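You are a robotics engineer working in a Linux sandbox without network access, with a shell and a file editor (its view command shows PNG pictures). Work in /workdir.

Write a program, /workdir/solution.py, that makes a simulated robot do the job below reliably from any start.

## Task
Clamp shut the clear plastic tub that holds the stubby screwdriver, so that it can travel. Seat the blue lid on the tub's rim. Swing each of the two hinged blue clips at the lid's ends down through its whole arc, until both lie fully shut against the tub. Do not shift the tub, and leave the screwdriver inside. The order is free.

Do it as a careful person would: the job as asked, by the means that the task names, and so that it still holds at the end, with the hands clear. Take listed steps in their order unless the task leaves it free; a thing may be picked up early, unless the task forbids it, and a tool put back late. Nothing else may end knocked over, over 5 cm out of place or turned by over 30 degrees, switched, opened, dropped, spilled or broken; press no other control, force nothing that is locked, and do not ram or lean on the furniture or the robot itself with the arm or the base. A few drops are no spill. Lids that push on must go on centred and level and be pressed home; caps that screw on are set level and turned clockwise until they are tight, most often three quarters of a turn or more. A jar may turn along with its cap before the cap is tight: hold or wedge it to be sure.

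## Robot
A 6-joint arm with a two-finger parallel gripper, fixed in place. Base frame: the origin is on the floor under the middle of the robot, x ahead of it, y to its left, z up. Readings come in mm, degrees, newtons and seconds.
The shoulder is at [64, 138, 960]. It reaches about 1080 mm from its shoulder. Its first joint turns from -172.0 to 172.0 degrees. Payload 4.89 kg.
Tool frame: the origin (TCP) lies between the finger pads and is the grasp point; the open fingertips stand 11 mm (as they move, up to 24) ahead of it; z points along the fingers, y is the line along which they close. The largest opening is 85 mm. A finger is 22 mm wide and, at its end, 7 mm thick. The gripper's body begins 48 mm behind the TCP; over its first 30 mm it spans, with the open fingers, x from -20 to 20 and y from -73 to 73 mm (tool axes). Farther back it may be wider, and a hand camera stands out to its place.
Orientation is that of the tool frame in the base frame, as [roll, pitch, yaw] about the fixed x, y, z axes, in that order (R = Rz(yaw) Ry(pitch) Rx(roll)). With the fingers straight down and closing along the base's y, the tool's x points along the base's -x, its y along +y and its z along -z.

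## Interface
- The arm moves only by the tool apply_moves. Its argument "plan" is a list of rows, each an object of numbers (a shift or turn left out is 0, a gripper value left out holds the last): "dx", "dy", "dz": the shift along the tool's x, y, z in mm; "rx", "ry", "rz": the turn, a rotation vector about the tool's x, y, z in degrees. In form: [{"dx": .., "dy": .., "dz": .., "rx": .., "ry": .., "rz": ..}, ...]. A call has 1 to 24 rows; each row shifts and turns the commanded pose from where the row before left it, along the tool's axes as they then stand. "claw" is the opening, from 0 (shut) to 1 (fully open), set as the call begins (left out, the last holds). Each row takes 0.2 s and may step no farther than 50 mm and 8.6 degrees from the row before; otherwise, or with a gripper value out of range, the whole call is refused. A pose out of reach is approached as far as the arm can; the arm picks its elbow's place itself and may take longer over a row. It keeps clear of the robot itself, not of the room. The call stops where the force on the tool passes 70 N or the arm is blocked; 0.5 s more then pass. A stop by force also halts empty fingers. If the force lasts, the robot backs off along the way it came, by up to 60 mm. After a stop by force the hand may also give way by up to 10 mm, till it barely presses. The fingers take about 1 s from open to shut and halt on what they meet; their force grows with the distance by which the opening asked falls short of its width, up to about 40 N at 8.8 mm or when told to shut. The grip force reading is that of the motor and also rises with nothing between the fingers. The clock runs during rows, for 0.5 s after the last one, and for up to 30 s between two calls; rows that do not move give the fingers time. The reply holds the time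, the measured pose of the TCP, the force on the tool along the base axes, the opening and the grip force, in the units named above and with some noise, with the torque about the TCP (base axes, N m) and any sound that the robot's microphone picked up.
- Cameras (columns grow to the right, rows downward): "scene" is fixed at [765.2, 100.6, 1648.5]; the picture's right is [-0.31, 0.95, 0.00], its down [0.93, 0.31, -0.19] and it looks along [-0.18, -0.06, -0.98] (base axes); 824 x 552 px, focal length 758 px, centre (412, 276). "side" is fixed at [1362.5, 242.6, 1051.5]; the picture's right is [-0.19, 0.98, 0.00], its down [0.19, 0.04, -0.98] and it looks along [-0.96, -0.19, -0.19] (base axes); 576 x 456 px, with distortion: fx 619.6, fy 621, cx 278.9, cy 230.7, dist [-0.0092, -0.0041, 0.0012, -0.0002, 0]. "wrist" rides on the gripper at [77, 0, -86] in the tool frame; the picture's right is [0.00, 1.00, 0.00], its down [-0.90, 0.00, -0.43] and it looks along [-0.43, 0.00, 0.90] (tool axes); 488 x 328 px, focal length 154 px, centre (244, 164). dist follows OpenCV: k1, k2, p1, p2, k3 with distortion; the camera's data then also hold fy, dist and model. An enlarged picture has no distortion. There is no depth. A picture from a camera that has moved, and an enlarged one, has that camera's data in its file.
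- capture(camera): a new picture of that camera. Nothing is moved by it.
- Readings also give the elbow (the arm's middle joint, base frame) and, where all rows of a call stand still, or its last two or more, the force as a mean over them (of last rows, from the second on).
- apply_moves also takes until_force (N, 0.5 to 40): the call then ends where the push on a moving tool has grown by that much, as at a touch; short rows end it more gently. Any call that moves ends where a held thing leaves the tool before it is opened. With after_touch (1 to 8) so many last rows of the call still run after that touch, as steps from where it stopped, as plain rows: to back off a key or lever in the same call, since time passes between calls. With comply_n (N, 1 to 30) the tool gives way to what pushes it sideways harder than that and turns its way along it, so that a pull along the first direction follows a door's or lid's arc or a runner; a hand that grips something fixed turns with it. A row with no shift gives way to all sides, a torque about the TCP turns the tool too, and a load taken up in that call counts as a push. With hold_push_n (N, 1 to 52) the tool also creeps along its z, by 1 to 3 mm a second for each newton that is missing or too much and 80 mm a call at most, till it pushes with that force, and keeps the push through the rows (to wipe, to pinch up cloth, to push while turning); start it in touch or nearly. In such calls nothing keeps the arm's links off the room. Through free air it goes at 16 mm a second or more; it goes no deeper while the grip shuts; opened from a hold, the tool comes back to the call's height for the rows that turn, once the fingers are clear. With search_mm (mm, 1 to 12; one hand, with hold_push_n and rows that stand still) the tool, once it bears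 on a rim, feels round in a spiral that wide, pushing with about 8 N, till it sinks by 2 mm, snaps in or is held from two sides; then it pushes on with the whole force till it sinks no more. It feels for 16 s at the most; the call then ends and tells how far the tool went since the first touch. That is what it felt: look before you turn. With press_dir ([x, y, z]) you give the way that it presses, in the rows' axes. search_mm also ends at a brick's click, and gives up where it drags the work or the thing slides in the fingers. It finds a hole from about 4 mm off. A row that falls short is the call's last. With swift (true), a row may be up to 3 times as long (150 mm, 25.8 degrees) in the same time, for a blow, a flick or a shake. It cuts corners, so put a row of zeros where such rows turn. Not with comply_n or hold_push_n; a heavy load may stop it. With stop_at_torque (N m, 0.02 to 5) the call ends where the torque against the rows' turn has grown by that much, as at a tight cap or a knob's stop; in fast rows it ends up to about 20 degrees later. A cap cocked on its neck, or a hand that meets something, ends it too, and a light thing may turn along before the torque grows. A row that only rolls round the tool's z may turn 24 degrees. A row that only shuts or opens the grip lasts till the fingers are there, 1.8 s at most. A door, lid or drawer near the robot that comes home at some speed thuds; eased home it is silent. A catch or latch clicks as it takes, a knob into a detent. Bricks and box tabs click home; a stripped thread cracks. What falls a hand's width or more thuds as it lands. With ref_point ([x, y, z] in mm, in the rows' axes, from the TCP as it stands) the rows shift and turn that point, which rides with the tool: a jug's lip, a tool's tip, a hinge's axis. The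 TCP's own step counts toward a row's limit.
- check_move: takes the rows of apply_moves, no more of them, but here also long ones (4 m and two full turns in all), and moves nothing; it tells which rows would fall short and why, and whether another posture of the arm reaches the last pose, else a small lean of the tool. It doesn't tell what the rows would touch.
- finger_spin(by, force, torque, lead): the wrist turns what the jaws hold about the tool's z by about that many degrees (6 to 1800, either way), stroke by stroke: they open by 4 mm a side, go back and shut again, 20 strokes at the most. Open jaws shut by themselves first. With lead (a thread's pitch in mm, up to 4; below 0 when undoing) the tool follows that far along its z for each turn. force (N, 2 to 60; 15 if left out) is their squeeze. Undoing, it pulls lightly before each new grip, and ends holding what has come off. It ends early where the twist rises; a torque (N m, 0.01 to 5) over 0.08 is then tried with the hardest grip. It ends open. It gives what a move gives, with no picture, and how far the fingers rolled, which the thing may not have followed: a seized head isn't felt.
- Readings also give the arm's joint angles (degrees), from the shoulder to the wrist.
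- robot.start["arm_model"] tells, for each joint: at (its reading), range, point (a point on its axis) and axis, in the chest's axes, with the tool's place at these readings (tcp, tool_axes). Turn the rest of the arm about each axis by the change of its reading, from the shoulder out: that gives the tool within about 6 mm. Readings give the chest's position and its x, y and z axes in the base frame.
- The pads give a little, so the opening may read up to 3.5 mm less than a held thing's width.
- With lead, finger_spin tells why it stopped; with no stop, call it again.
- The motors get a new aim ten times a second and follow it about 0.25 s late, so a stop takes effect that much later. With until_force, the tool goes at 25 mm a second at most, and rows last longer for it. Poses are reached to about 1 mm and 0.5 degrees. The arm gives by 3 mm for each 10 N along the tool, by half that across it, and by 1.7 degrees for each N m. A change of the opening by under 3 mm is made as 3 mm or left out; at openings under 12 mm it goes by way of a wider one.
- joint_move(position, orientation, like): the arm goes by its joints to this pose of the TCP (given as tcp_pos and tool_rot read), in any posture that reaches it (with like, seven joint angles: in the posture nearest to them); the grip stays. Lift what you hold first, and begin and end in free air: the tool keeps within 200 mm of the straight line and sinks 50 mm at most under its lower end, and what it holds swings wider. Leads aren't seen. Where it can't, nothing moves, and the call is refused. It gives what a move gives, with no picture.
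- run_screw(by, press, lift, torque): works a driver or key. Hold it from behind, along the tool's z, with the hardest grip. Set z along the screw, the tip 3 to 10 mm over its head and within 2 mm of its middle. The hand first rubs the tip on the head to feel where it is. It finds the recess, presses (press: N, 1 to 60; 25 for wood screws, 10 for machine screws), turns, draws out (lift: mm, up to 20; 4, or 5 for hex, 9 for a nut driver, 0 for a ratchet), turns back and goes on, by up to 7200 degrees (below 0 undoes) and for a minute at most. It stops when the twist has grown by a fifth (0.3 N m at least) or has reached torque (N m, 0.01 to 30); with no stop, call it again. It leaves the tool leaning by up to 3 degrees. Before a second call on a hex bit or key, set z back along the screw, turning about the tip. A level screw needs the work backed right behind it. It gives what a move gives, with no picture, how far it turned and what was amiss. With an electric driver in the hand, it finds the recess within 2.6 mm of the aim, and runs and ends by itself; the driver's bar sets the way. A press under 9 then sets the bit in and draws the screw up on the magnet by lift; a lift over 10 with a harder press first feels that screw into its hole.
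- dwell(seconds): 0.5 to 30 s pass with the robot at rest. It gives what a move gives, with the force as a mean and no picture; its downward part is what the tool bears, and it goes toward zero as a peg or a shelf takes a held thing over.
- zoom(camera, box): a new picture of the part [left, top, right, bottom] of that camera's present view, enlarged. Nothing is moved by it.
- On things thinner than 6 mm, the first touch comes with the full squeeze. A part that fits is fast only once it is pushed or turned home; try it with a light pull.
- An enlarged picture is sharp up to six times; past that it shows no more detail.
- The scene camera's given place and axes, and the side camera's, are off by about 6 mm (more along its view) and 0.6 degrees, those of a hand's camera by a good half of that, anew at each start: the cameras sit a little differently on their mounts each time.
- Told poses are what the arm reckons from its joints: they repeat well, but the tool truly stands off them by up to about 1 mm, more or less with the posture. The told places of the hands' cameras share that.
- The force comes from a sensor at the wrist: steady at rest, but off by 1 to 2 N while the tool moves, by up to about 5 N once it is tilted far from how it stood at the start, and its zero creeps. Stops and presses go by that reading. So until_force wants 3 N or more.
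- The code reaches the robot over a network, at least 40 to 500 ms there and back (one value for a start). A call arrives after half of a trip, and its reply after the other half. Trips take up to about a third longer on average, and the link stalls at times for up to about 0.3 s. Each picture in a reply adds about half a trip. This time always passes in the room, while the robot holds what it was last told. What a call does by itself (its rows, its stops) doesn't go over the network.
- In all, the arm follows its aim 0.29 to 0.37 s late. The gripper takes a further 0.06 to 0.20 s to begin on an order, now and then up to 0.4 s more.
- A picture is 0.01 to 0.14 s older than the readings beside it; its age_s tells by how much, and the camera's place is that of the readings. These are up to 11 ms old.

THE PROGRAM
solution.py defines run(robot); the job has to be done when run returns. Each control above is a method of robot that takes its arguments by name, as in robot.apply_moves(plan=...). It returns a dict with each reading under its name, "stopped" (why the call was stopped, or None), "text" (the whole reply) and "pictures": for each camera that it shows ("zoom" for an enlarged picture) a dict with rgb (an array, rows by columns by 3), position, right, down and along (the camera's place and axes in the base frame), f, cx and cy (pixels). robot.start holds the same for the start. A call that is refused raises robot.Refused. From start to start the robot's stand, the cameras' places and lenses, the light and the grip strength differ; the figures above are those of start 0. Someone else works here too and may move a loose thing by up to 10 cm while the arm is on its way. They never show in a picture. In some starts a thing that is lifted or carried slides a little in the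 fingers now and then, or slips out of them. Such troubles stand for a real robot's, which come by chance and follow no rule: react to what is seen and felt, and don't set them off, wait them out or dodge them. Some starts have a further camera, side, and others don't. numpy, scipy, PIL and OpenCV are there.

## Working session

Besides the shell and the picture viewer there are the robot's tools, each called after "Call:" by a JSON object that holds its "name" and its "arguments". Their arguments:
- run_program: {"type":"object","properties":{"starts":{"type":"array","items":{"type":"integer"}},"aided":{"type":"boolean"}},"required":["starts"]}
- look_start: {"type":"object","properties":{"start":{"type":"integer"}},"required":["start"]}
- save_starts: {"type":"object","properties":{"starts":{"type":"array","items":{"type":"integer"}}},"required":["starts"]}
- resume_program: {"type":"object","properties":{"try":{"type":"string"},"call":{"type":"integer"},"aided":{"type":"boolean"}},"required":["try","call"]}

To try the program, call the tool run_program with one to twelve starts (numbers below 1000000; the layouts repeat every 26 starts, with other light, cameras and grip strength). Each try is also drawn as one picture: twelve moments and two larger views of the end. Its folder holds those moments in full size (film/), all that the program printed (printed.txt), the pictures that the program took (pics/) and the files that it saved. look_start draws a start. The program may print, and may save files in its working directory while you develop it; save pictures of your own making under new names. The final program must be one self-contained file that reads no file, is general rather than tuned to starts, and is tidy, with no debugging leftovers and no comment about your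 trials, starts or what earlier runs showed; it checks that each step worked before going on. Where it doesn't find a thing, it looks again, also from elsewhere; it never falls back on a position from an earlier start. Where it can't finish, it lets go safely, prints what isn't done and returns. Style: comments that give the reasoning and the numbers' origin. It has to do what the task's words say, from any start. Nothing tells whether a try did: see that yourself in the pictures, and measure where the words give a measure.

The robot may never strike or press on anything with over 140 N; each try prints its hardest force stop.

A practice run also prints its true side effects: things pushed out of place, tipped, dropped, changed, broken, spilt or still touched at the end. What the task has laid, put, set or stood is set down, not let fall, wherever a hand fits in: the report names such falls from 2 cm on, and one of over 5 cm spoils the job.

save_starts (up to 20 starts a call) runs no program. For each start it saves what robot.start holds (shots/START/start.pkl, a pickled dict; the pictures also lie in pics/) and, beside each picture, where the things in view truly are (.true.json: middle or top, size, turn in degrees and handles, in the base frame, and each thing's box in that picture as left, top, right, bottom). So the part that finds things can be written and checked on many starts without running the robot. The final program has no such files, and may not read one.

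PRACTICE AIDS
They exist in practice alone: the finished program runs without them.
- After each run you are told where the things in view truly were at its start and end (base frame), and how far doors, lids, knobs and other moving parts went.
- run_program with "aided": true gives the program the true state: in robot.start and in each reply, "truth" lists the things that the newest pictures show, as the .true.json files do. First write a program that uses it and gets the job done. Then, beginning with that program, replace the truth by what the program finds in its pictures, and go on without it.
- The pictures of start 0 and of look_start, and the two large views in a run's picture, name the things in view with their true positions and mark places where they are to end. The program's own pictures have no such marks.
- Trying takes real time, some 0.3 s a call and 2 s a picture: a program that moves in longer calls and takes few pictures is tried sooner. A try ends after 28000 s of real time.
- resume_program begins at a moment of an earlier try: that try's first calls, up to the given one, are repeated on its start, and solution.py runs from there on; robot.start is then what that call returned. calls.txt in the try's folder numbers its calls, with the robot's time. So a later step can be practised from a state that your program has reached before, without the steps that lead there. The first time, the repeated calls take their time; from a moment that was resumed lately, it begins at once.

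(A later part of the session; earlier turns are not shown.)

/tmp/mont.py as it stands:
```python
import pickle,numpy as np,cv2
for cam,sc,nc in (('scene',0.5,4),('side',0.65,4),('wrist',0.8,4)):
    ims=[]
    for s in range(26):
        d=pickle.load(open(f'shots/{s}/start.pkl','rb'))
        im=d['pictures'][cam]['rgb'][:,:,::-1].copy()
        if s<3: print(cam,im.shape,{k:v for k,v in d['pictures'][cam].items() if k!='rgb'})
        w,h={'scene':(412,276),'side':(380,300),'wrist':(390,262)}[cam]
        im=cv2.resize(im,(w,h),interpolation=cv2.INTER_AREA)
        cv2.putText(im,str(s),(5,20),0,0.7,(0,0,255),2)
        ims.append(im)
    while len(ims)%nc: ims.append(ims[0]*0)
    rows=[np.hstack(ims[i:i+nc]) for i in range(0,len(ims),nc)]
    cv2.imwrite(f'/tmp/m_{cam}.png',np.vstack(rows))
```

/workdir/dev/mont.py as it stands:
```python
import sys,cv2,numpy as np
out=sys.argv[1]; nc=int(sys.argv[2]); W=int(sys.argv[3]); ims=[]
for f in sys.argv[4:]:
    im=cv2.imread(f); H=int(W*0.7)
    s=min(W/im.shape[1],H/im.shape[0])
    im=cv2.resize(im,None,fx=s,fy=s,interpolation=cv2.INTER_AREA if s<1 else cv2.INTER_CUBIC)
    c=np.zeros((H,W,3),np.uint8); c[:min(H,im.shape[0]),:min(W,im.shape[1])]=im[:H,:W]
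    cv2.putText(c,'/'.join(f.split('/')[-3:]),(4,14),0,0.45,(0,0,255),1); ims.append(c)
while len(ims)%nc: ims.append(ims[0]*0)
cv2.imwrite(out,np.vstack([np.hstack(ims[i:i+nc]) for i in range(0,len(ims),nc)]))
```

View /workdir/runs/021_start1212/film.png

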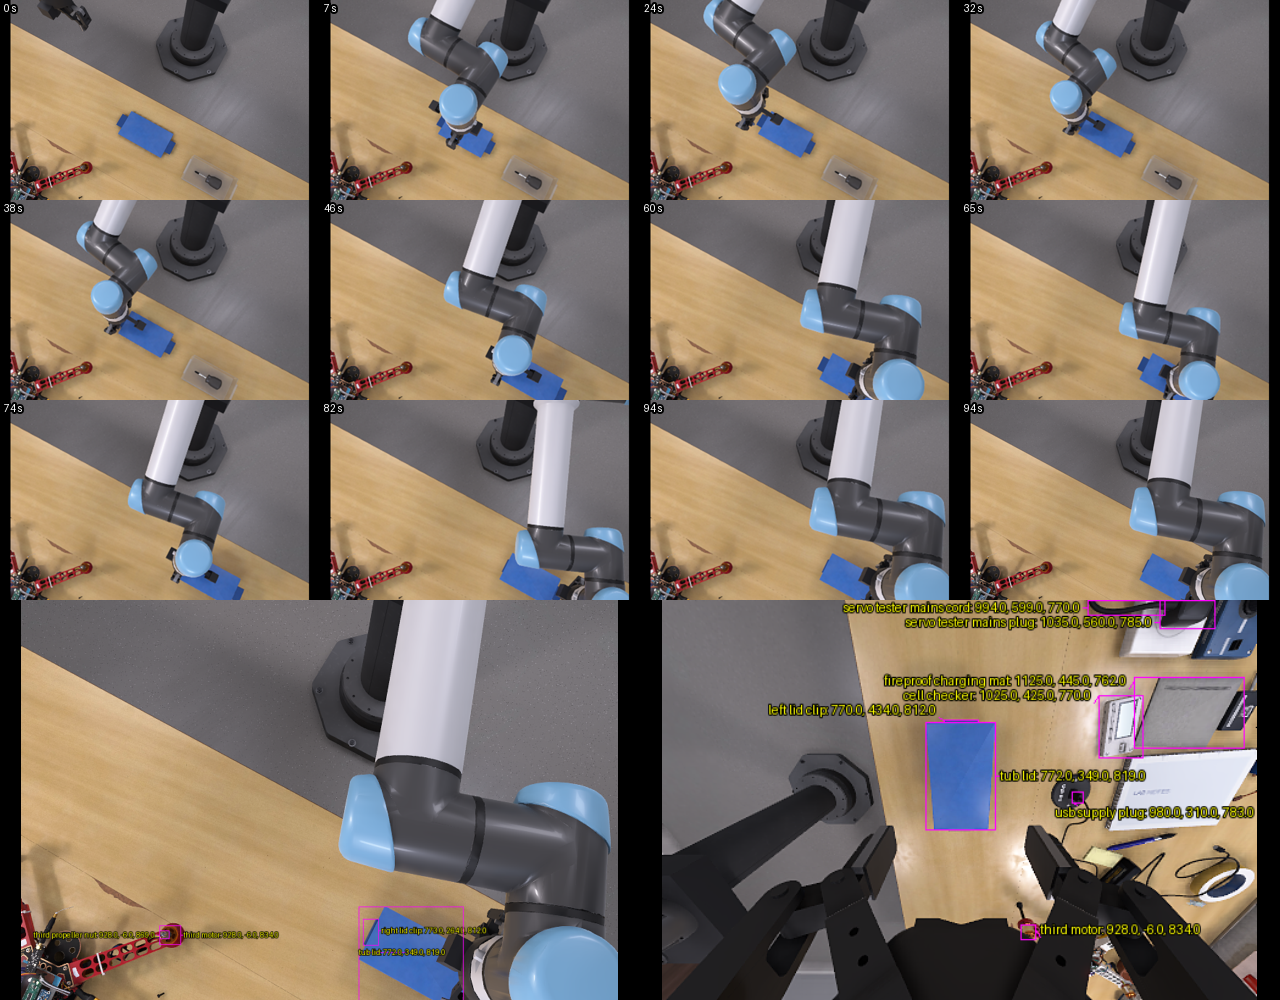

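Call:
{"name": "run_program", "arguments": {"starts": [5203,18774,26091,40462,77315,91846,130557,264928,388019,512660,741333,903584], "aided": false}}

```text
start 5203: the program ran to its end; ended at 88 s after 53 calls; force stops 0; side effects: none; picture: runs/022_start5203/film.png
truly, at the start (base frame, mm): spares tub middle [770.0, 250.0, 790.0], turned -90.0 degrees; right lid clip middle [740.0, -95.0, 767.0], turned to 99.9 degrees (shut 0.0, open 100.0); left lid clip middle [740.0, 95.0, 767.0], turned to 99.9 degrees (shut 0.0, open 100.0); stubby screwdriver middle [770.0, 250.0, 778.0], turned -90.0 degrees
truly, at the end (base frame, mm): spares tub middle [770.0, 250.0, 790.0], turned -90.0 degrees; right lid clip middle [771.0, 165.0, 812.0], turned to 0.1 degrees (shut 0.0, open 100.0); left lid clip middle [771.0, 335.0, 812.0], turned to 0.2 degrees (shut 0.0, open 100.0); tub lid middle [771.0, 250.0, 819.0], turned -90.0 degrees; stubby screwdriver middle [770.0, 250.0, 778.0], turned -90.0 degrees; usb supply plug middle [980.0, 210.0, 783.0], turned -90.0 degrees; cell checker middle [1025.0, 325.0, 770.0], turned -78.0 degrees; servo tester mains plug middle [1035.0, 460.0, 785.0], turned -90.0 degrees; servo tester mains cord middle [994.0, 499.0, 770.0]; fireproof charging mat middle [1125.0, 345.0, 762.0], turned -90.0 degrees; third propeller nut middle [928.0, -105.0, 869.0], turned -90.0 degrees; third motor middle [928.0, -105.0, 834.0], turned to 0.0 degrees (shut 0.0, open 360.0)
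truly, parts that move: right lid clip turns from 0 (shut) to 100 (open) degrees: 99.9 at the start, 0.1 to 100 on the way, 0.1 at the end; left lid clip turns from 0 (shut) to 100 (open) degrees: 99.9 at the start, 0.2 to 100 on the way, 0.2 at the end; third motor turns from 0 (shut) to 360 (open) degrees: 0 at the start, 0 to 0 on the way, 0 at the end; notebook cover turns from 0 (shut) to 180 (open) degrees: -0 at the start, -0 to -0 on the way, -0 at the end; top drawer unit drawer slides from 0 (shut) to 455 (open) mm: 0 at the start, 0 to 0 on the way, 0 at the end; servo tester knob turns from 0 (shut) to 180 (open) degrees: 90 at the start, 90 to 90 on the way, 90 at the end
The lid is seated and both clips are shut.

start 18774: the program ran to its end; ended at 103 s after 53 calls; force stops 0; side effects: none; picture: runs/022_start18774/film.png
truly, at the start (base frame, mm): spares tub middle [770.0, 300.0, 790.0], turned -90.0 degrees; right lid clip middle [740.0, -45.0, 767.0], turned to 99.9 degrees (shut 0.0, open 100.0); left lid clip middle [740.0, 145.0, 767.0], turned to 99.9 degrees (shut 0.0, open 100.0); stubby screwdriver middle [770.0, 300.0, 778.0], turned -90.0 degrees
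truly, at the end (base frame, mm): spares tub middle [770.0, 300.0, 790.0], turned -89.0 degrees; right lid clip middle [772.0, 214.0, 812.0], turned to 0.1 degrees (shut 0.0, open 100.0); left lid clip middle [770.0, 384.0, 812.0], turned to 0.2 degrees (shut 0.0, open 100.0); tub lid middle [771.0, 299.0, 819.0], turned -89.0 degrees; stubby screwdriver middle [770.0, 300.0, 778.0], turned -89.0 degrees; usb supply plug middle [980.0, 260.0, 783.0], turned -90.0 degrees; cell checker middle [1025.0, 375.0, 770.0], turned -78.0 degrees; servo tester mains plug middle [1035.0, 510.0, 785.0], turned -90.0 degrees; servo tester mains cord middle [994.0, 549.0, 770.0]; third propeller nut middle [928.0, -56.0, 869.0], turned -90.0 degrees; fireproof charging mat middle [1125.0, 395.0, 762.0], turned -90.0 degrees; third motor middle [928.0, -56.0, 834.0], turned to 0.0 degrees (shut 0.0, open 360.0)
truly, parts that move: right lid clip turns from 0 (shut) to 100 (open) degrees: 99.9 at the start, 0.1 to 100 on the way, 0.1 at the end; left lid clip turns from 0 (shut) to 100 (open) degrees: 99.9 at the start, 0.2 to 100 on the way, 0.2 at the end; third motor turns from 0 (shut) to 360 (open) degrees: 0 at the start, 0 to 0 on the way, 0 at the end; notebook cover turns from 0 (shut) to 180 (open) degrees: -0 at the start, -0 to -0 on the way, -0 at the end; top drawer unit drawer slides from 0 (shut) to 455 (open) mm: 0 at the start, 0 to 0 on the way, 0 at the end
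The lid is seated and both clips are shut.

start 26091: the program ran to its end; ended at 91 s after 53 calls; force stops 0; side effects: none; picture: runs/022_start26091/film.png
truly, at the start (base frame, mm): spares tub middle [770.0, 350.0, 790.0], turned -90.0 degrees; right lid clip middle [740.0, 5.0, 767.0], turned to 99.9 degrees (shut 0.0, open 100.0); left lid clip middle [740.0, 195.0, 767.0], turned to 99.9 degrees (shut 0.0, open 100.0)
truly, at the end (base frame, mm): spares tub middle [770.0, 350.0, 790.0], turned -89.0 degrees; right lid clip middle [772.0, 264.0, 812.0], turned to 0.1 degrees (shut 0.0, open 100.0); left lid clip middle [769.0, 435.0, 812.0], turned to 0.2 degrees (shut 0.0, open 100.0); tub lid middle [771.0, 349.0, 819.0], turned -89.0 degrees; stubby screwdriver middle [770.0, 350.0, 778.0], turned -89.0 degrees; usb supply plug middle [980.0, 310.0, 783.0], turned -90.0 degrees; cell checker middle [1025.0, 425.0, 770.0], turned -78.0 degrees; servo tester mains plug middle [1035.0, 560.0, 785.0], turned -90.0 degrees; servo tester mains cord middle [994.0, 599.0, 770.0]; third propeller nut middle [928.0, -6.0, 869.0], turned -90.0 degrees; fireproof charging mat middle [1125.0, 445.0, 762.0], turned -90.0 degrees; third motor middle [928.0, -6.0, 834.0], turned to 0.0 degrees (shut 0.0, open 360.0)
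truly, parts that move: right lid clip turns from 0 (shut) to 100 (open) degrees: 99.9 at the start, 0.1 to 99.9 on the way, 0.1 at the end; left lid clip turns from 0 (shut) to 100 (open) degrees: 99.9 at the start, 0.2 to 100 on the way, 0.2 at the end; third motor turns from 0 (shut) to 360 (open) degrees: 0 at the start, 0 to 0 on the way, 0 at the end; bench scale tare button slides from 0 (shut) to 2 (open) mm: -0 at the start, -0 to -0 on the way, -0 at the end; notebook cover turns from 0 (shut) to 180 (open) degrees: -0 at the start, -0 to -0 on the way, -0 at the end; top drawer unit drawer slides from 0 (shut) to 455 (open) mm: 0 at the start, 0 to 0 on the way, 0 at the end
The lid is seated and both clips are shut.

start 40462: the program ran to its end; ended at 96 s after 53 calls; force stops 0; side effects: none; picture: runs/022_start40462/film.png
truly, at the start (base frame, mm): spares tub middle [770.0, 250.0, 790.0], turned -90.0 degrees; right lid clip middle [740.0, -95.0, 767.0], turned to 99.9 degrees (shut 0.0, open 100.0); left lid clip middle [740.0, 95.0, 767.0], turned to 99.9 degrees (shut 0.0, open 100.0); stubby screwdriver middle [770.0, 250.0, 778.0], turned -90.0 degrees; tub lid middle [740.0, 0.0, 763.0], turned -90.0 degrees
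truly, at the end (base frame, mm): spares tub middle [770.0, 250.0, 790.0], turned -90.0 degrees; right lid clip middle [771.0, 164.0, 812.0], turned to 0.1 degrees (shut 0.0, open 100.0); left lid clip middle [771.0, 334.0, 812.0], turned to 0.2 degrees (shut 0.0, open 100.0); tub lid middle [771.0, 249.0, 819.0], turned -90.0 degrees; stubby screwdriver middle [770.0, 250.0, 778.0], turned -90.0 degrees; usb supply plug middle [980.0, 210.0, 783.0], turned -90.0 degrees; cell checker middle [1025.0, 325.0, 770.0], turned -78.0 degrees; servo tester mains plug middle [1035.0, 460.0, 785.0], turned -90.0 degrees; servo tester mains cord middle [994.0, 499.0, 770.0]; third propeller nut middle [928.0, -105.0, 869.0], turned -90.0 degrees; fireproof charging mat middle [1125.0, 345.0, 762.0], turned -90.0 degrees; third motor middle [928.0, -105.0, 834.0], turned to 0.0 degrees (shut 0.0, open 360.0)
truly, parts that move: right lid clip turns from 0 (shut) to 100 (open) degrees: 99.9 at the start, 0.1 to 99.9 on the way, 0.1 at the end; left lid clip turns from 0 (shut) to 100 (open) degrees: 99.9 at the start, 0.2 to 100 on the way, 0.2 at the end; third motor turns from 0 (shut) to 360 (open) degrees: 0 at the start, 0 to 0 on the way, 0 at the end; notebook cover turns from 0 (shut) to 180 (open) degrees: -0 at the start, -0 to -0 on the way, -0 at the end; top drawer unit drawer slides from 0 (shut) to 455 (open) mm: 0 at the start, 0 to 0 on the way, 0 at the end
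The lid is seated and both clips are shut.

start 77315: the program ran to its end; ended at 97 s after 53 calls; force stops 0; side effects: none; picture: runs/022_start77315/film.png
truly, at the start (base frame, mm): spares tub middle [770.0, 300.0, 790.0], turned -90.0 degrees; right lid clip middle [740.0, -45.0, 767.0], turned to 99.9 degrees (shut 0.0, open 100.0); left lid clip middle [740.0, 145.0, 767.0], turned to 99.9 degrees (shut 0.0, open 100.0)
truly, at the end (base frame, mm): spares tub middle [770.0, 299.0, 790.0], turned -90.0 degrees; right lid clip middle [771.0, 213.0, 812.0], turned to 0.1 degrees (shut 0.0, open 100.0); left lid clip middle [770.0, 383.0, 812.0], turned to 0.2 degrees (shut 0.0, open 100.0); tub lid middle [771.0, 298.0, 819.0], turned -90.0 degrees; stubby screwdriver middle [770.0, 299.0, 778.0], turned -90.0 degrees; usb supply plug middle [980.0, 260.0, 783.0], turned -90.0 degrees; cell checker middle [1025.0, 375.0, 770.0], turned -78.0 degrees; servo tester mains plug middle [1035.0, 510.0, 785.0], turned -90.0 degrees; servo tester mains cord middle [994.0, 549.0, 770.0]; third propeller nut middle [928.0, -56.0, 869.0], turned -90.0 degrees; fireproof charging mat middle [1125.0, 395.0, 762.0], turned -90.0 degrees; third motor middle [928.0, -56.0, 834.0], turned to 0.0 degrees (shut 0.0, open 360.0)
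truly, parts that move: right lid clip turns from 0 (shut) to 100 (open) degrees: 99.9 at the start, 0.1 to 100 on the way, 0.1 at the end; left lid clip turns from 0 (shut) to 100 (open) degrees: 99.9 at the start, 0.2 to 100 on the way, 0.2 at the end; third motor turns from 0 (shut) to 360 (open) degrees: 0 at the start, 0 to 0 on the way, 0 at the end; fourth motor turns from 0 (shut) to 360 (open) degrees: 0 at the start, 0 to 0 on the way, 0 at the end; top drawer unit drawer slides from 0 (shut) to 455 (open) mm: 0 at the start, 0 to 0 on the way, 0 at the end
The lid is seated and both clips are shut.

start 91846: the program ran to its end; ended at 94 s after 53 calls; force stops 0; side effects: none; picture: runs/022_start91846/film.png
truly, at the start (base frame, mm): spares tub middle [770.0, 300.0, 790.0], turned -90.0 degrees; right lid clip middle [740.0, -45.0, 767.0], turned to 99.9 degrees (shut 0.0, open 100.0); left lid clip middle [740.0, 145.0, 767.0], turned to 99.9 degrees (shut 0.0, open 100.0)
truly, at the end (base frame, mm): spares tub middle [771.0, 299.0, 790.0], turned -90.0 degrees; right lid clip middle [771.0, 214.0, 812.0], turned to 0.1 degrees (shut 0.0, open 100.0); left lid clip middle [771.0, 384.0, 812.0], turned to 0.2 degrees (shut 0.0, open 100.0); tub lid middle [771.0, 299.0, 819.0], turned -90.0 degrees; stubby screwdriver middle [771.0, 299.0, 778.0], turned -90.0 degrees; usb supply plug middle [980.0, 260.0, 783.0], turned -90.0 degrees; cell checker middle [1025.0, 375.0, 770.0], turned -78.0 degrees; servo tester mains plug middle [1035.0, 510.0, 785.0], turned -90.0 degrees; servo tester mains cord middle [994.0, 549.0, 770.0]; third propeller nut middle [928.0, -55.0, 869.0], turned -90.0 degrees; fireproof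 charging mat middle [1125.0, 395.0, 762.0], turned -90.0 degrees; third motor middle [928.0, -55.0, 834.0], turned to 0.0 degrees (shut 0.0, open 360.0)
truly, parts that move: right lid clip turns from 0 (shut) to 100 (open) degrees: 99.9 at the start, 0.1 to 99.9 on the way, 0.1 at the end; left lid clip turns from 0 (shut) to 100 (open) degrees: 99.9 at the start, 0.2 to 100 on the way, 0.2 at the end; third motor turns from 0 (shut) to 360 (open) degrees: 0 at the start, 0 to 0 on the way, 0 at the end; notebook cover turns from 0 (shut) to 180 (open) degrees: -0 at the start, -0 to -0 on the way, -0 at the end; fourth motor turns from 0 (shut) to 360 (open) degrees: 0 at the start, 0 to 0 on the way, 0 at the end; top drawer unit drawer slides from 0 (shut) to 455 (open) mm: 0 at the start, 0 to 0 on the way, 0 at the end; servo tester knob turns from 0 (shut) to 180 (open) degrees: 90 at the start, 90 to 90 on the way, 90 at the end
The lid is seated and both clips are shut.

start 130557: the program ran to its end; ended at 225 s after 133 calls; force stops 0; side effects: none; picture: runs/022_start130557/film.png
truly, at the start (base frame, mm): spares tub middle [770.0, 300.0, 790.0], turned -90.0 degrees; right lid clip middle [740.0, -45.0, 767.0], turned to 99.9 degrees (shut 0.0, open 100.0); left lid clip middle [740.0, 145.0, 767.0], turned to 99.9 degrees (shut 0.0, open 100.0); tub lid middle [740.0, 50.0, 763.0], turned -90.0 degrees
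truly, at the end (base frame, mm): spares tub middle [770.0, 299.0, 790.0], turned -90.0 degrees; right lid clip middle [770.0, 213.0, 812.0], turned to 0.1 degrees (shut 0.0, open 100.0); left lid clip middle [771.0, 383.0, 812.0], turned to 0.2 degrees (shut 0.0, open 100.0); tub lid middle [770.0, 298.0, 819.0], turned -90.0 degrees; stubby screwdriver middle [770.0, 299.0, 778.0], turned -90.0 degrees; usb supply plug middle [980.0, 260.0, 783.0], turned -90.0 degrees; cell checker middle [1025.0, 375.0, 770.0], turned -78.0 degrees; servo tester mains plug middle [1035.0, 510.0, 785.0], turned -90.0 degrees; servo tester mains cord middle [994.0, 549.0, 770.0]; third propeller nut middle [928.0, -56.0, 869.0], turned -90.0 degrees; fireproof charging mat middle [1125.0, 395.0, 762.0], turned -90.0 degrees; third motor middle [928.0, -56.0, 834.0], turned to 0.0 degrees (shut 0.0, open 360.0)
truly, parts that move: right lid clip turns from 0 (shut) to 100 (open) degrees: 99.9 at the start, 0.1 to 100 on the way, 0.1 at the end; left lid clip turns from 0 (shut) to 100 (open) degrees: 99.9 at the start, 0.2 to 100 on the way, 0.2 at the end; third motor turns from 0 (shut) to 360 (open) degrees: 0 at the start, 0 to 0 on the way, 0 at the end; notebook cover turns from 0 (shut) to 180 (open) degrees: -0 at the start, -0 to -0 on the way, -0 at the end; top drawer unit drawer slides from 0 (shut) to 455 (open) mm: 0 at the start, 0 to 0 on the way, 0 at the end; servo tester knob turns from 0 (shut) to 180 (open) degrees: 90 at the start, 90 to 90 on the way, 90 at the end
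Setback: stopped in row 10: the held thing left the tool; the commanded pose is now the measured one
Setback: stopped in row 9: the held thing left the tool; the commanded pose is now the measured one
Setback: stopped in row 9: the held thing left the tool; the commanded pose is now the measured one
Setback: stopped in row 9: the held thing left the tool; the commanded pose is now the measured one
The lid is seated and both clips are shut.

start 264928: the program ran to its end; ended at 104 s after 53 calls; force stops 0; side effects: none; picture: runs/022_start264928/film.png
truly, at the start (base frame, mm): spares tub middle [770.0, 300.0, 790.0], turned -90.0 degrees; right lid clip middle [740.0, -45.0, 767.0], turned to 99.9 degrees (shut 0.0, open 100.0); left lid clip middle [740.0, 145.0, 767.0], turned to 99.9 degrees (shut 0.0, open 100.0); tub lid middle [740.0, 50.0, 763.0], turned -90.0 degrees; third propeller nut middle [928.0, -56.0, 869.0], turned -90.0 degrees; third motor middle [928.0, -56.0, 834.0], turned to 0.0 degrees (shut 0.0, open 360.0)
truly, at the end (base frame, mm): spares tub middle [770.0, 299.0, 790.0], turned -90.0 degrees; right lid clip middle [771.0, 214.0, 812.0], turned to 0.1 degrees (shut 0.0, open 100.0); left lid clip middle [771.0, 385.0, 812.0], turned to 0.2 degrees (shut 0.0, open 100.0); tub lid middle [771.0, 299.0, 819.0], turned -90.0 degrees; stubby screwdriver middle [770.0, 299.0, 778.0], turned -90.0 degrees; usb supply plug middle [980.0, 260.0, 783.0], turned -90.0 degrees; cell checker middle [1025.0, 375.0, 770.0], turned -78.0 degrees; servo tester mains plug middle [1035.0, 510.0, 785.0], turned -90.0 degrees; servo tester mains cord middle [994.0, 549.0, 770.0]; third propeller nut middle [928.0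, -56.0, 869.0], turned -90.0 degrees; fireproof charging mat middle [1125.0, 395.0, 762.0], turned -90.0 degrees; third motor middle [928.0, -56.0, 834.0], turned to 0.0 degrees (shut 0.0, open 360.0)
truly, parts that move: right lid clip turns from 0 (shut) to 100 (open) degrees: 99.9 at the start, 0.1 to 99.9 on the way, 0.1 at the end; left lid clip turns from 0 (shut) to 100 (open) degrees: 99.9 at the start, 0.2 to 100 on the way, 0.2 at the end; third motor turns from 0 (shut) to 360 (open) degrees: 0 at the start, 0 to 0 on the way, 0 at the end; top drawer unit drawer slides from 0 (shut) to 455 (open) mm: 0 at the start, 0 to 0 on the way, 0 at the end
The lid is seated and both clips are shut.

start 388019: the program ran to its end; ended at 120 s after 59 calls; force stops 0; side effects: none; picture: runs/022_start388019/film.png
truly, at the start (base frame, mm): spares tub middle [770.0, 300.0, 790.0], turned -90.0 degrees; right lid clip middle [740.0, -45.0, 767.0], turned to 99.9 degrees (shut 0.0, open 100.0); left lid clip middle [740.0, 145.0, 767.0], turned to 99.9 degrees (shut 0.0, open 100.0); tub lid middle [740.0, 50.0, 763.0], turned -90.0 degrees
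truly, at the end (base frame, mm): spares tub middle [770.0, 299.0, 790.0], turned -91.0 degrees; right lid clip middle [769.0, 213.0, 812.0], turned to 0.1 degrees (shut 0.0, open 100.0); left lid clip middle [772.0, 383.0, 812.0], turned to 0.2 degrees (shut 0.0, open 100.0); tub lid middle [770.0, 298.0, 819.0], turned -91.0 degrees; stubby screwdriver middle [770.0, 299.0, 778.0], turned -91.0 degrees; usb supply plug middle [980.0, 260.0, 783.0], turned -90.0 degrees; cell checker middle [1025.0, 375.0, 770.0], turned -78.0 degrees; servo tester mains plug middle [1035.0, 510.0, 785.0], turned -90.0 degrees; servo tester mains cord middle [994.0, 549.0, 770.0]; third propeller nut middle [928.0, -56.0, 869.0], turned -90.0 degrees; fireproof charging mat middle [1125.0, 395.0, 762.0], turned -90.0 degrees; third motor middle [928.0, -56.0, 834.0], turned to 0.0 degrees (shut 0.0, open 360.0)
truly, parts that move: right lid clip turns from 0 (shut) to 100 (open) degrees: 99.9 at the start, 0.1 to 100 on the way, 0.1 at the end; left lid clip turns from 0 (shut) to 100 (open) degrees: 99.9 at the start, 0.2 to 100 on the way, 0.2 at the end; third motor turns from 0 (shut) to 360 (open) degrees: 0 at the start, 0 to 0 on the way, 0 at the end; notebook cover turns from 0 (shut) to 180 (open) degrees: -0 at the start, -0 to -0 on the way, -0 at the end; top drawer unit drawer slides from 0 (shut) to 455 (open) mm: 0 at the start, 0 to 0 on the way, 0 at the end
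The lid is seated and both clips are shut.

start 512660: the program ran to its end; ended at 94 s after 53 calls; force stops 0; side effects: none; picture: runs/022_start512660/film.png
truly, at the start (base frame, mm): spares tub middle [770.0, 250.0, 790.0], turned -90.0 degrees; right lid clip middle [740.0, -95.0, 767.0], turned to 99.9 degrees (shut 0.0, open 100.0); left lid clip middle [740.0, 95.0, 767.0], turned to 99.9 degrees (shut 0.0, open 100.0)
truly, at the end (base frame, mm): spares tub middle [770.0, 250.0, 790.0], turned -90.0 degrees; right lid clip middle [771.0, 166.0, 812.0], turned to 0.1 degrees (shut 0.0, open 100.0); left lid clip middle [770.0, 336.0, 812.0], turned to 0.2 degrees (shut 0.0, open 100.0); tub lid middle [770.0, 251.0, 819.0], turned -90.0 degrees; stubby screwdriver middle [770.0, 250.0, 778.0], turned -90.0 degrees; usb supply plug middle [980.0, 210.0, 783.0], turned -90.0 degrees; cell checker middle [1025.0, 325.0, 770.0], turned -78.0 degrees; servo tester mains plug middle [1035.0, 460.0, 785.0], turned -90.0 degrees; servo tester mains cord middle [994.0, 499.0, 770.0]; third propeller nut middle [928.0, -105.0, 869.0], turned -90.0 degrees; fireproof charging mat middle [1125.0, 345.0, 762.0], turned -90.0 degrees; third motor middle [928.0, -105.0, 834.0], turned to 0.0 degrees (shut 0.0, open 360.0)
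truly, parts that move: right lid clip turns from 0 (shut) to 100 (open) degrees: 99.9 at the start, 0.1 to 100 on the way, 0.1 at the end; left lid clip turns from 0 (shut) to 100 (open) degrees: 99.9 at the start, 0.2 to 100 on the way, 0.2 at the end; third motor turns from 0 (shut) to 360 (open) degrees: 0 at the start, 0 to 0 on the way, 0 at the end; notebook cover turns from 0 (shut) to 180 (open) degrees: -0 at the start, -0 to -0 on the way, -0 at the end; top drawer unit drawer slides from 0 (shut) to 455 (open) mm: 0 at the start, 0 to 0 on the way, 0 at the end
The lid is seated and both clips are shut.

start 741333: the program ran to its end; ended at 90 s after 53 calls; force stops 0; side effects: none; picture: runs/022_start741333/film.png
truly, at the start (base frame, mm): spares tub middle [770.0, 300.0, 790.0], turned -90.0 degrees; right lid clip middle [740.0, -45.0, 767.0], turned to 99.9 degrees (shut 0.0, open 100.0); left lid clip middle [740.0, 145.0, 767.0], turned to 99.9 degrees (shut 0.0, open 100.0)
truly, at the end (base frame, mm): spares tub middle [771.0, 300.0, 790.0], turned -90.0 degrees; right lid clip middle [771.0, 215.0, 812.0], turned to 0.1 degrees (shut 0.0, open 100.0); left lid clip middle [772.0, 385.0, 812.0], turned to 0.2 degrees (shut 0.0, open 100.0); tub lid middle [771.0, 300.0, 819.0], turned -90.0 degrees; stubby screwdriver middle [771.0, 300.0, 778.0], turned -90.0 degrees; usb supply plug middle [980.0, 260.0, 783.0], turned -90.0 degrees; cell checker middle [1025.0, 375.0, 770.0], turned -78.0 degrees; servo tester mains plug middle [1035.0, 510.0, 785.0], turned -90.0 degrees; servo tester mains cord middle [994.0, 549.0, 770.0]; third propeller nut middle [928.0, -56.0, 869.0], turned -90.0 degrees;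 fireproof charging mat middle [1125.0, 395.0, 762.0], turned -90.0 degrees; third motor middle [928.0, -56.0, 834.0], turned to 0.0 degrees (shut 0.0, open 360.0)
truly, parts that move: right lid clip turns from 0 (shut) to 100 (open) degrees: 99.9 at the start, 0.1 to 100 on the way, 0.1 at the end; left lid clip turns from 0 (shut) to 100 (open) degrees: 99.9 at the start, 0.2 to 100 on the way, 0.2 at the end; third motor turns from 0 (shut) to 360 (open) degrees: 0 at the start, 0 to 0 on the way, 0 at the end; notebook cover turns from 0 (shut) to 180 (open) degrees: -0 at the start, -0 to -0 on the way, -0 at the end; fourth motor turns from 0 (shut) to 360 (open) degrees: 0 at the start, 0 to 0 on the way, 0 at the end; top drawer unit drawer slides from 0 (shut) to 455 (open) mm: 0 at the start, 0 to 0 on the way, 0 at the end
The lid is seated and both clips are shut.

start 903584: the program ran to its end; ended at 89 s after 53 calls; force stops 0; side effects: none; picture: runs/022_start903584/film.png
truly, at the start (base frame, mm): spares tub middle [770.0, 250.0, 790.0], turned -90.0 degrees; right lid clip middle [740.0, -95.0, 767.0], turned to 99.9 degrees (shut 0.0, open 100.0); left lid clip middle [740.0, 95.0, 767.0], turned to 99.9 degrees (shut 0.0, open 100.0); tub lid middle [740.0, 0.0, 763.0], turned -90.0 degrees; stubby screwdriver middle [770.0, 250.0, 778.0], turned -90.0 degrees
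truly, at the end (base frame, mm): spares tub middle [771.0, 250.0, 790.0], turned -90.0 degrees; right lid clip middle [772.0, 164.0, 812.0], turned to 0.1 degrees (shut 0.0, open 100.0); left lid clip middle [771.0, 334.0, 812.0], turned to 0.2 degrees (shut 0.0, open 100.0); tub lid middle [771.0, 249.0, 819.0], turned -90.0 degrees; stubby screwdriver middle [771.0, 250.0, 778.0], turned -90.0 degrees; usb supply plug middle [980.0, 210.0, 783.0], turned -90.0 degrees; cell checker middle [1025.0, 325.0, 770.0], turned -78.0 degrees; servo tester mains plug middle [1035.0, 460.0, 785.0], turned -90.0 degrees; servo tester mains cord middle [994.0, 499.0, 770.0]; third propeller nut middle [928.0, -106.0, 869.0], turned -90.0 degrees; fireproof charging mat middle [1125.0, 345.0, 762.0], turned -90.0 degrees; third motor middle [928.0, -106.0, 834.0], turned to 0.0 degrees (shut 0.0, open 360.0)
truly, parts that move: right lid clip turns from 0 (shut) to 100 (open) degrees: 99.9 at the start, 0.1 to 100 on the way, 0.1 at the end; left lid clip turns from 0 (shut) to 100 (open) degrees: 99.9 at the start, 0.2 to 100 on the way, 0.2 at the end; third motor turns from 0 (shut) to 360 (open) degrees: 0 at the start, 0 to 0 on the way, 0 at the end; notebook cover turns from 0 (shut) to 180 (open) degrees: -0 at the start, -0 to -0 on the way, -0 at the end; top drawer unit drawer slides from 0 (shut) to 455 (open) mm: 0 at the start, 0 to 0 on the way, 0 at the end
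The lid is seated and both clips are shut.
```

View /workdir/runs/022_start130557/film.png

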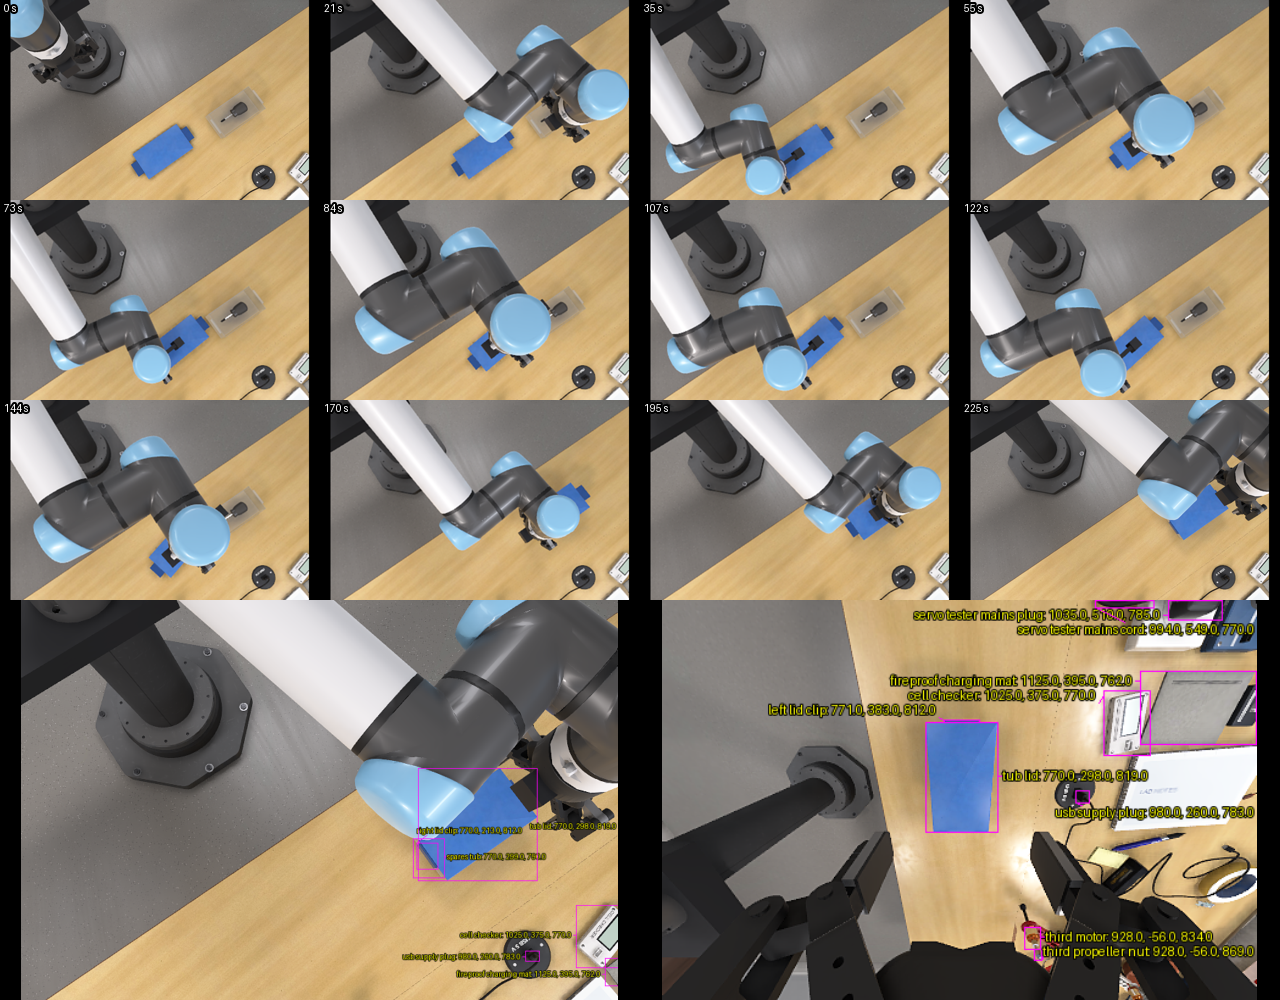

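```bash
cd /workdir; echo "--- 130557"; cut -c1-210 runs/022_start130557/calls.txt | sed -n 14,112p; echo "--- 388019"; cut -c1-210 runs/022_start388019/calls.txt | sed -n 22,44p; ls runs/022_start130557 runs/022_start130557/pics | head -70
```

```text
--- 130557
14 28.5 s zoom
15 32.5 s apply_moves
16 35.2 s apply_moves
17 36.4 s apply_moves
18 36.6 s zoom
19 37.7 s apply_moves
20 40.0 s apply_moves
21 40.2 s zoom
22 43.0 s apply_moves
23 43.2 s zoom
24 46.1 s apply_moves
25 47.9 s apply_moves
26 49.4 s apply_moves
27 49.6 s zoom
28 53.2 s apply_moves
29 53.4 s zoom
30 54.8 s apply_moves
31 55.1 s zoom
32 57.1 s apply_moves
33 57.2 s zoom
34 59.9 s apply_moves
35 60.1 s zoom
36 63.4 s apply_moves
37 67.0 s apply_moves
38 67.1 s zoom
39 70.5 s apply_moves
40 72.8 s apply_moves
41 73.0 s zoom
42 75.6 s apply_moves
43 77.4 s apply_moves
44 78.7 s apply_moves
45 78.9 s zoom
46 82.3 s apply_moves
47 82.5 s zoom
48 84.3 s apply_moves
49 84.5 s zoom
50 86.5 s apply_moves
51 86.7 s zoom
52 89.1 s apply_moves
53 89.3 s zoom
54 92.6 s apply_moves
55 96.2 s apply_moves
56 96.4 s zoom
57 99.8 s apply_moves
58 102.0 s apply_moves
59 102.2 s zoom
60 104.7 s apply_moves
61 106.7 s apply_moves
62 108.1 s apply_moves
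63 108.3 s zoom
64 111.7 s apply_moves
65 111.9 s zoom
66 113.7 s apply_moves
67 114.0 s zoom
68 116.1 s apply_moves
69 116.2 s zoom
70 118.7 s apply_moves
71 118.9 s zoom
72 122.2 s apply_moves
73 125.8 s apply_moves
74 126.0 s zoom
75 129.4 s apply_moves
76 131.7 s apply_moves
77 131.9 s zoom
78 134.4 s apply_moves
79 136.4 s apply_moves
80 137.9 s apply_moves
81 138.1 s zoom
82 141.3 s apply_moves
83 141.5 s zoom
84 143.5 s apply_moves
85 143.7 s zoom
86 145.7 s apply_moves
87 145.9 s zoom
88 148.3 s apply_moves
89 148.4 s zoom
90 151.7 s apply_moves
91 155.3 s apply_moves
92 155.5 s zoom
93 159.0 s apply_moves
94 161.2 s apply_moves
95 161.4 s zoom
96 164.2 s apply_moves
97 164.4 s zoom
98 168.6 s apply_moves
99 168.9 s zoom
100 170.5 s apply_moves
101 170.7 s zoom
102 172.1 s apply_moves
103 172.2 s zoom
104 175.9 s apply_moves
105 176.1 s zoom
106 177.6 s apply_moves
107 177.8 s zoom
108 179.2 s apply_moves
109 179.3 s zoom
110 184.2 s apply_moves
111 184.4 s zoom
112 186.0 s apply_moves
--- 388019
22 48.4 s apply_moves
23 48.8 s zoom
24 53.9 s apply_moves
25 54.3 s zoom
26 56.2 s apply_moves
27 56.6 s zoom
28 58.3 s apply_moves
29 58.8 s zoom
30 64.1 s apply_moves
31 64.5 s zoom
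32 66.4 s apply_moves
33 66.8 s zoom
34 68.5 s apply_moves
35 68.9 s zoom
36 73.9 s apply_moves
37 74.3 s zoom
38 76.2 s apply_moves
39 78.0 s apply_moves
40 80.1 s apply_moves
41 80.5 s zoom
42 83.3 s apply_moves
43 86.9 s apply_moves
44 88.3 s apply_moves
runs/022_start130557:
calls.txt
film
film.png
pics
printed.txt
solution.py

runs/022_start130557/pics:
000_scene.json
000_scene.png
000_side.json
000_side.png
000_wrist.json
000_wrist.png
001_zoom.json
001_zoom.png
003_zoom.json
003_zoom.png
006_zoom.json
006_zoom.png
008_zoom.json
008_zoom.png
011_zoom.json
011_zoom.png
013_zoom.json
013_zoom.png
018_zoom.json
018_zoom.png
023_zoom.json
023_zoom.png
026_zoom.json
026_zoom.png
029_zoom.json
029_zoom.png
034_zoom.json
034_zoom.png
036_zoom.json
036_zoom.png
039_zoom.json
039_zoom.png
041_zoom.json
041_zoom.png
044_zoom.json
044_zoom.png
048_zoom.json
048_zoom.png
052_zoom.json
052_zoom.png
057_zoom.json
057_zoom.png
059_zoom.json
059_zoom.png
062_zoom.json
062_zoom.png
064_zoom.json
064_zoom.png
066_zoom.json
066_zoom.png
070_zoom.json
070_zoom.png
074_zoom.json
074_zoom.png
079_zoom.json
079_zoom.png
081_zoom.json
081_zoom.png
084_zoom.json
084_zoom.png
086_zoom.json
```

```bash
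cd /workdir; ls runs/022_start130557/pics/*_zoom.png | xargs -n1 basename | tr '\n' ' '; echo; grep -c zoom runs/022_start130557/calls.txt; grep zoom runs/022_start130557/calls.txt | awk '{printf "%s ", $1}'; echo; cat runs/022_start130557/pics/023_zoom.json; echo; cat dev/dbg.py; grep -l "held thing left" runs/*/printed.txt | while read f; do echo "$f: $(grep -o 'row [0-9]*: the held' $f | tr '\n' ' ')"; done
```

```text
001_zoom.png 003_zoom.png 006_zoom.png 008_zoom.png 011_zoom.png 013_zoom.png 018_zoom.png 023_zoom.png 026_zoom.png 029_zoom.png 034_zoom.png 036_zoom.png 039_zoom.png 041_zoom.png 044_zoom.png 048_zoom.png 052_zoom.png 057_zoom.png 059_zoom.png 062_zoom.png 064_zoom.png 066_zoom.png 070_zoom.png 074_zoom.png 079_zoom.png 081_zoom.png 084_zoom.png 086_zoom.png 088_zoom.png 092_zoom.png 096_zoom.png 101_zoom.png 103_zoom.png 105_zoom.png 108_zoom.png 110_zoom.png 114_zoom.png 118_zoom.png 120_zoom.png 122_zoom.png 125_zoom.png 127_zoom.png 129_zoom.png 131_zoom.png 133_zoom.png 136_zoom.png 140_zoom.png 152_zoom.png 160_zoom.png 
49
1 3 5 7 9 11 14 18 21 23 27 29 31 33 35 38 41 45 47 49 51 53 56 59 63 65 67 69 71 74 77 81 83 85 87 89 92 95 97 99 101 103 105 107 109 111 115 125 132 
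{"position": [738.4, 29.3, 868.9], "right": [1.0, -0.0065, -0.0036], "down": [-0.0043, -0.9002, 0.4356], "along": [-0.0061, -0.4356, -0.9002], "f": 208.2, "cx": 233.9, "cy": 221.7, "age_s": 0.116}


# ---- development trace
def _trace():
    import sys
    np.set_printoptions(precision=1, suppress=True, linewidth=200)
    out = open('trace.txt', 'w')
    def log(*a): print(*a, file=out, flush=True)
    def fmt(x):
        if isinstance(x, np.ndarray) and x.shape == (4, 4): return str(numbers(x))
        if isinstance(x, tuple): return ' '.join(fmt(y) for y in x)
        if isinstance(x, View): return 'view'
        if isinstance(x, float): return f'{x:.2f}'
        return str(x)
    def wrap(owner, name):
        f = owner[name] if isinstance(owner, dict) else getattr(owner, name)
        def g(*a, **k):
            try: r = f(*a, **k)
            except Setback as e:
                log(name, 'SETBACK', e); raise
            if name == 'follow':
                d = a[0].reading
                log('   move', d['time_s'], numbers(a[0].pose), 'F', d['ft_force'], d['gripper_width'], (d['stopped'] or '')[:60], [l for l in d['text'].split('\n') if 'heard' in l] or '')
            else: log(name, fmt(r))
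            return r
        if isinstance(owner, dict): owner[name] = g
        else: setattr(owner, name, g)
    for n in ('fit_outline', 'fit_mount', 'find_tub', 'clip_angle'): wrap(globals(), n)
    for n in ('locate_tub', 'feel_bench', 'pick_lid', 'is_seated', 'seat_lid', 'attempt'): wrap(Job, n)
    wrap(Hand, 'follow')
_trace()
runs/010_start2/printed.txt: row 6: the held 
runs/010_start3/printed.txt: row 9: the held 
runs/013_start10/printed.txt: row 9: the held 
runs/013_start12/printed.txt: row 7: the held row 8: the held 
runs/013_start7/printed.txt: row 7: the held 
runs/015_start5/printed.txt: row 7: the held 
runs/017_start25/printed.txt: row 6: the held row 12: the held 
runs/017_start29/printed.txt: row 5: the held row 5: the held 
runs/018_start29/printed.txt: row 8: the held 
runs/018_start34/printed.txt: row 7: the held 
runs/018_start36/printed.txt: row 10: the held 
runs/019_start37/printed.txt: row 9: the held row 6: the held 
runs/019_start42/printed.txt: row 19: the held 
runs/020_start46/printed.txt: row 7: the held 
runs/020_start48/printed.txt: row 8: the held 
runs/022_start130557/printed.txt: row 10: the held row 9: the held row 9: the held row 9: the held 
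```

```bash
cd /workdir; P=runs/022_start130557/pics; python dev/mont.py /tmp/slips.png 4 380 $P/026_zoom.png $P/029_zoom.png $P/039_zoom.png $P/052_zoom.png $P/062_zoom.png $P/074_zoom.png $P/084_zoom.png $P/096_zoom.png $P/105_zoom.png $P/118_zoom.png $P/120_zoom.png $P/122_zoom.png
```

```text
(no output)
```

View /tmp/slips.png

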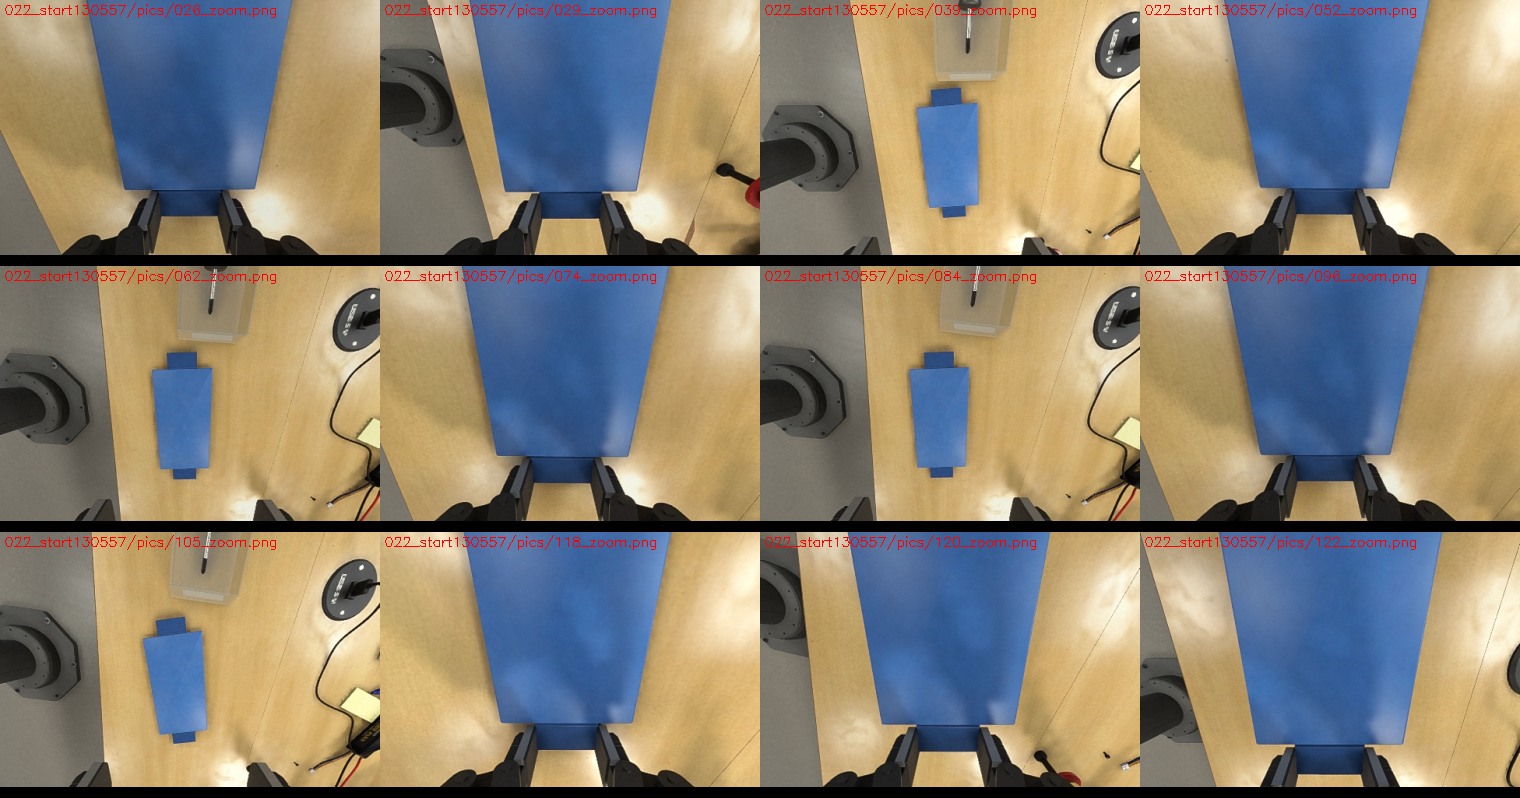

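```bash
cd /workdir; md5sum solution.py runs/021_start*/solution.py runs/022_start*/solution.py | awk '{print $1}' | sort | uniq -c; cat runs/021_start*/printed.txt runs/022_start*/printed.txt | cut -c1-70 | sort | uniq -c
```

```text
     25 2431917e1df00324aeb08529e00c6584
      1 Setback: stopped in row 10: the held thing left the tool; the commande
      3 Setback: stopped in row 9: the held thing left the tool; the commanded
     24 The lid is seated and both clips are shut.
```

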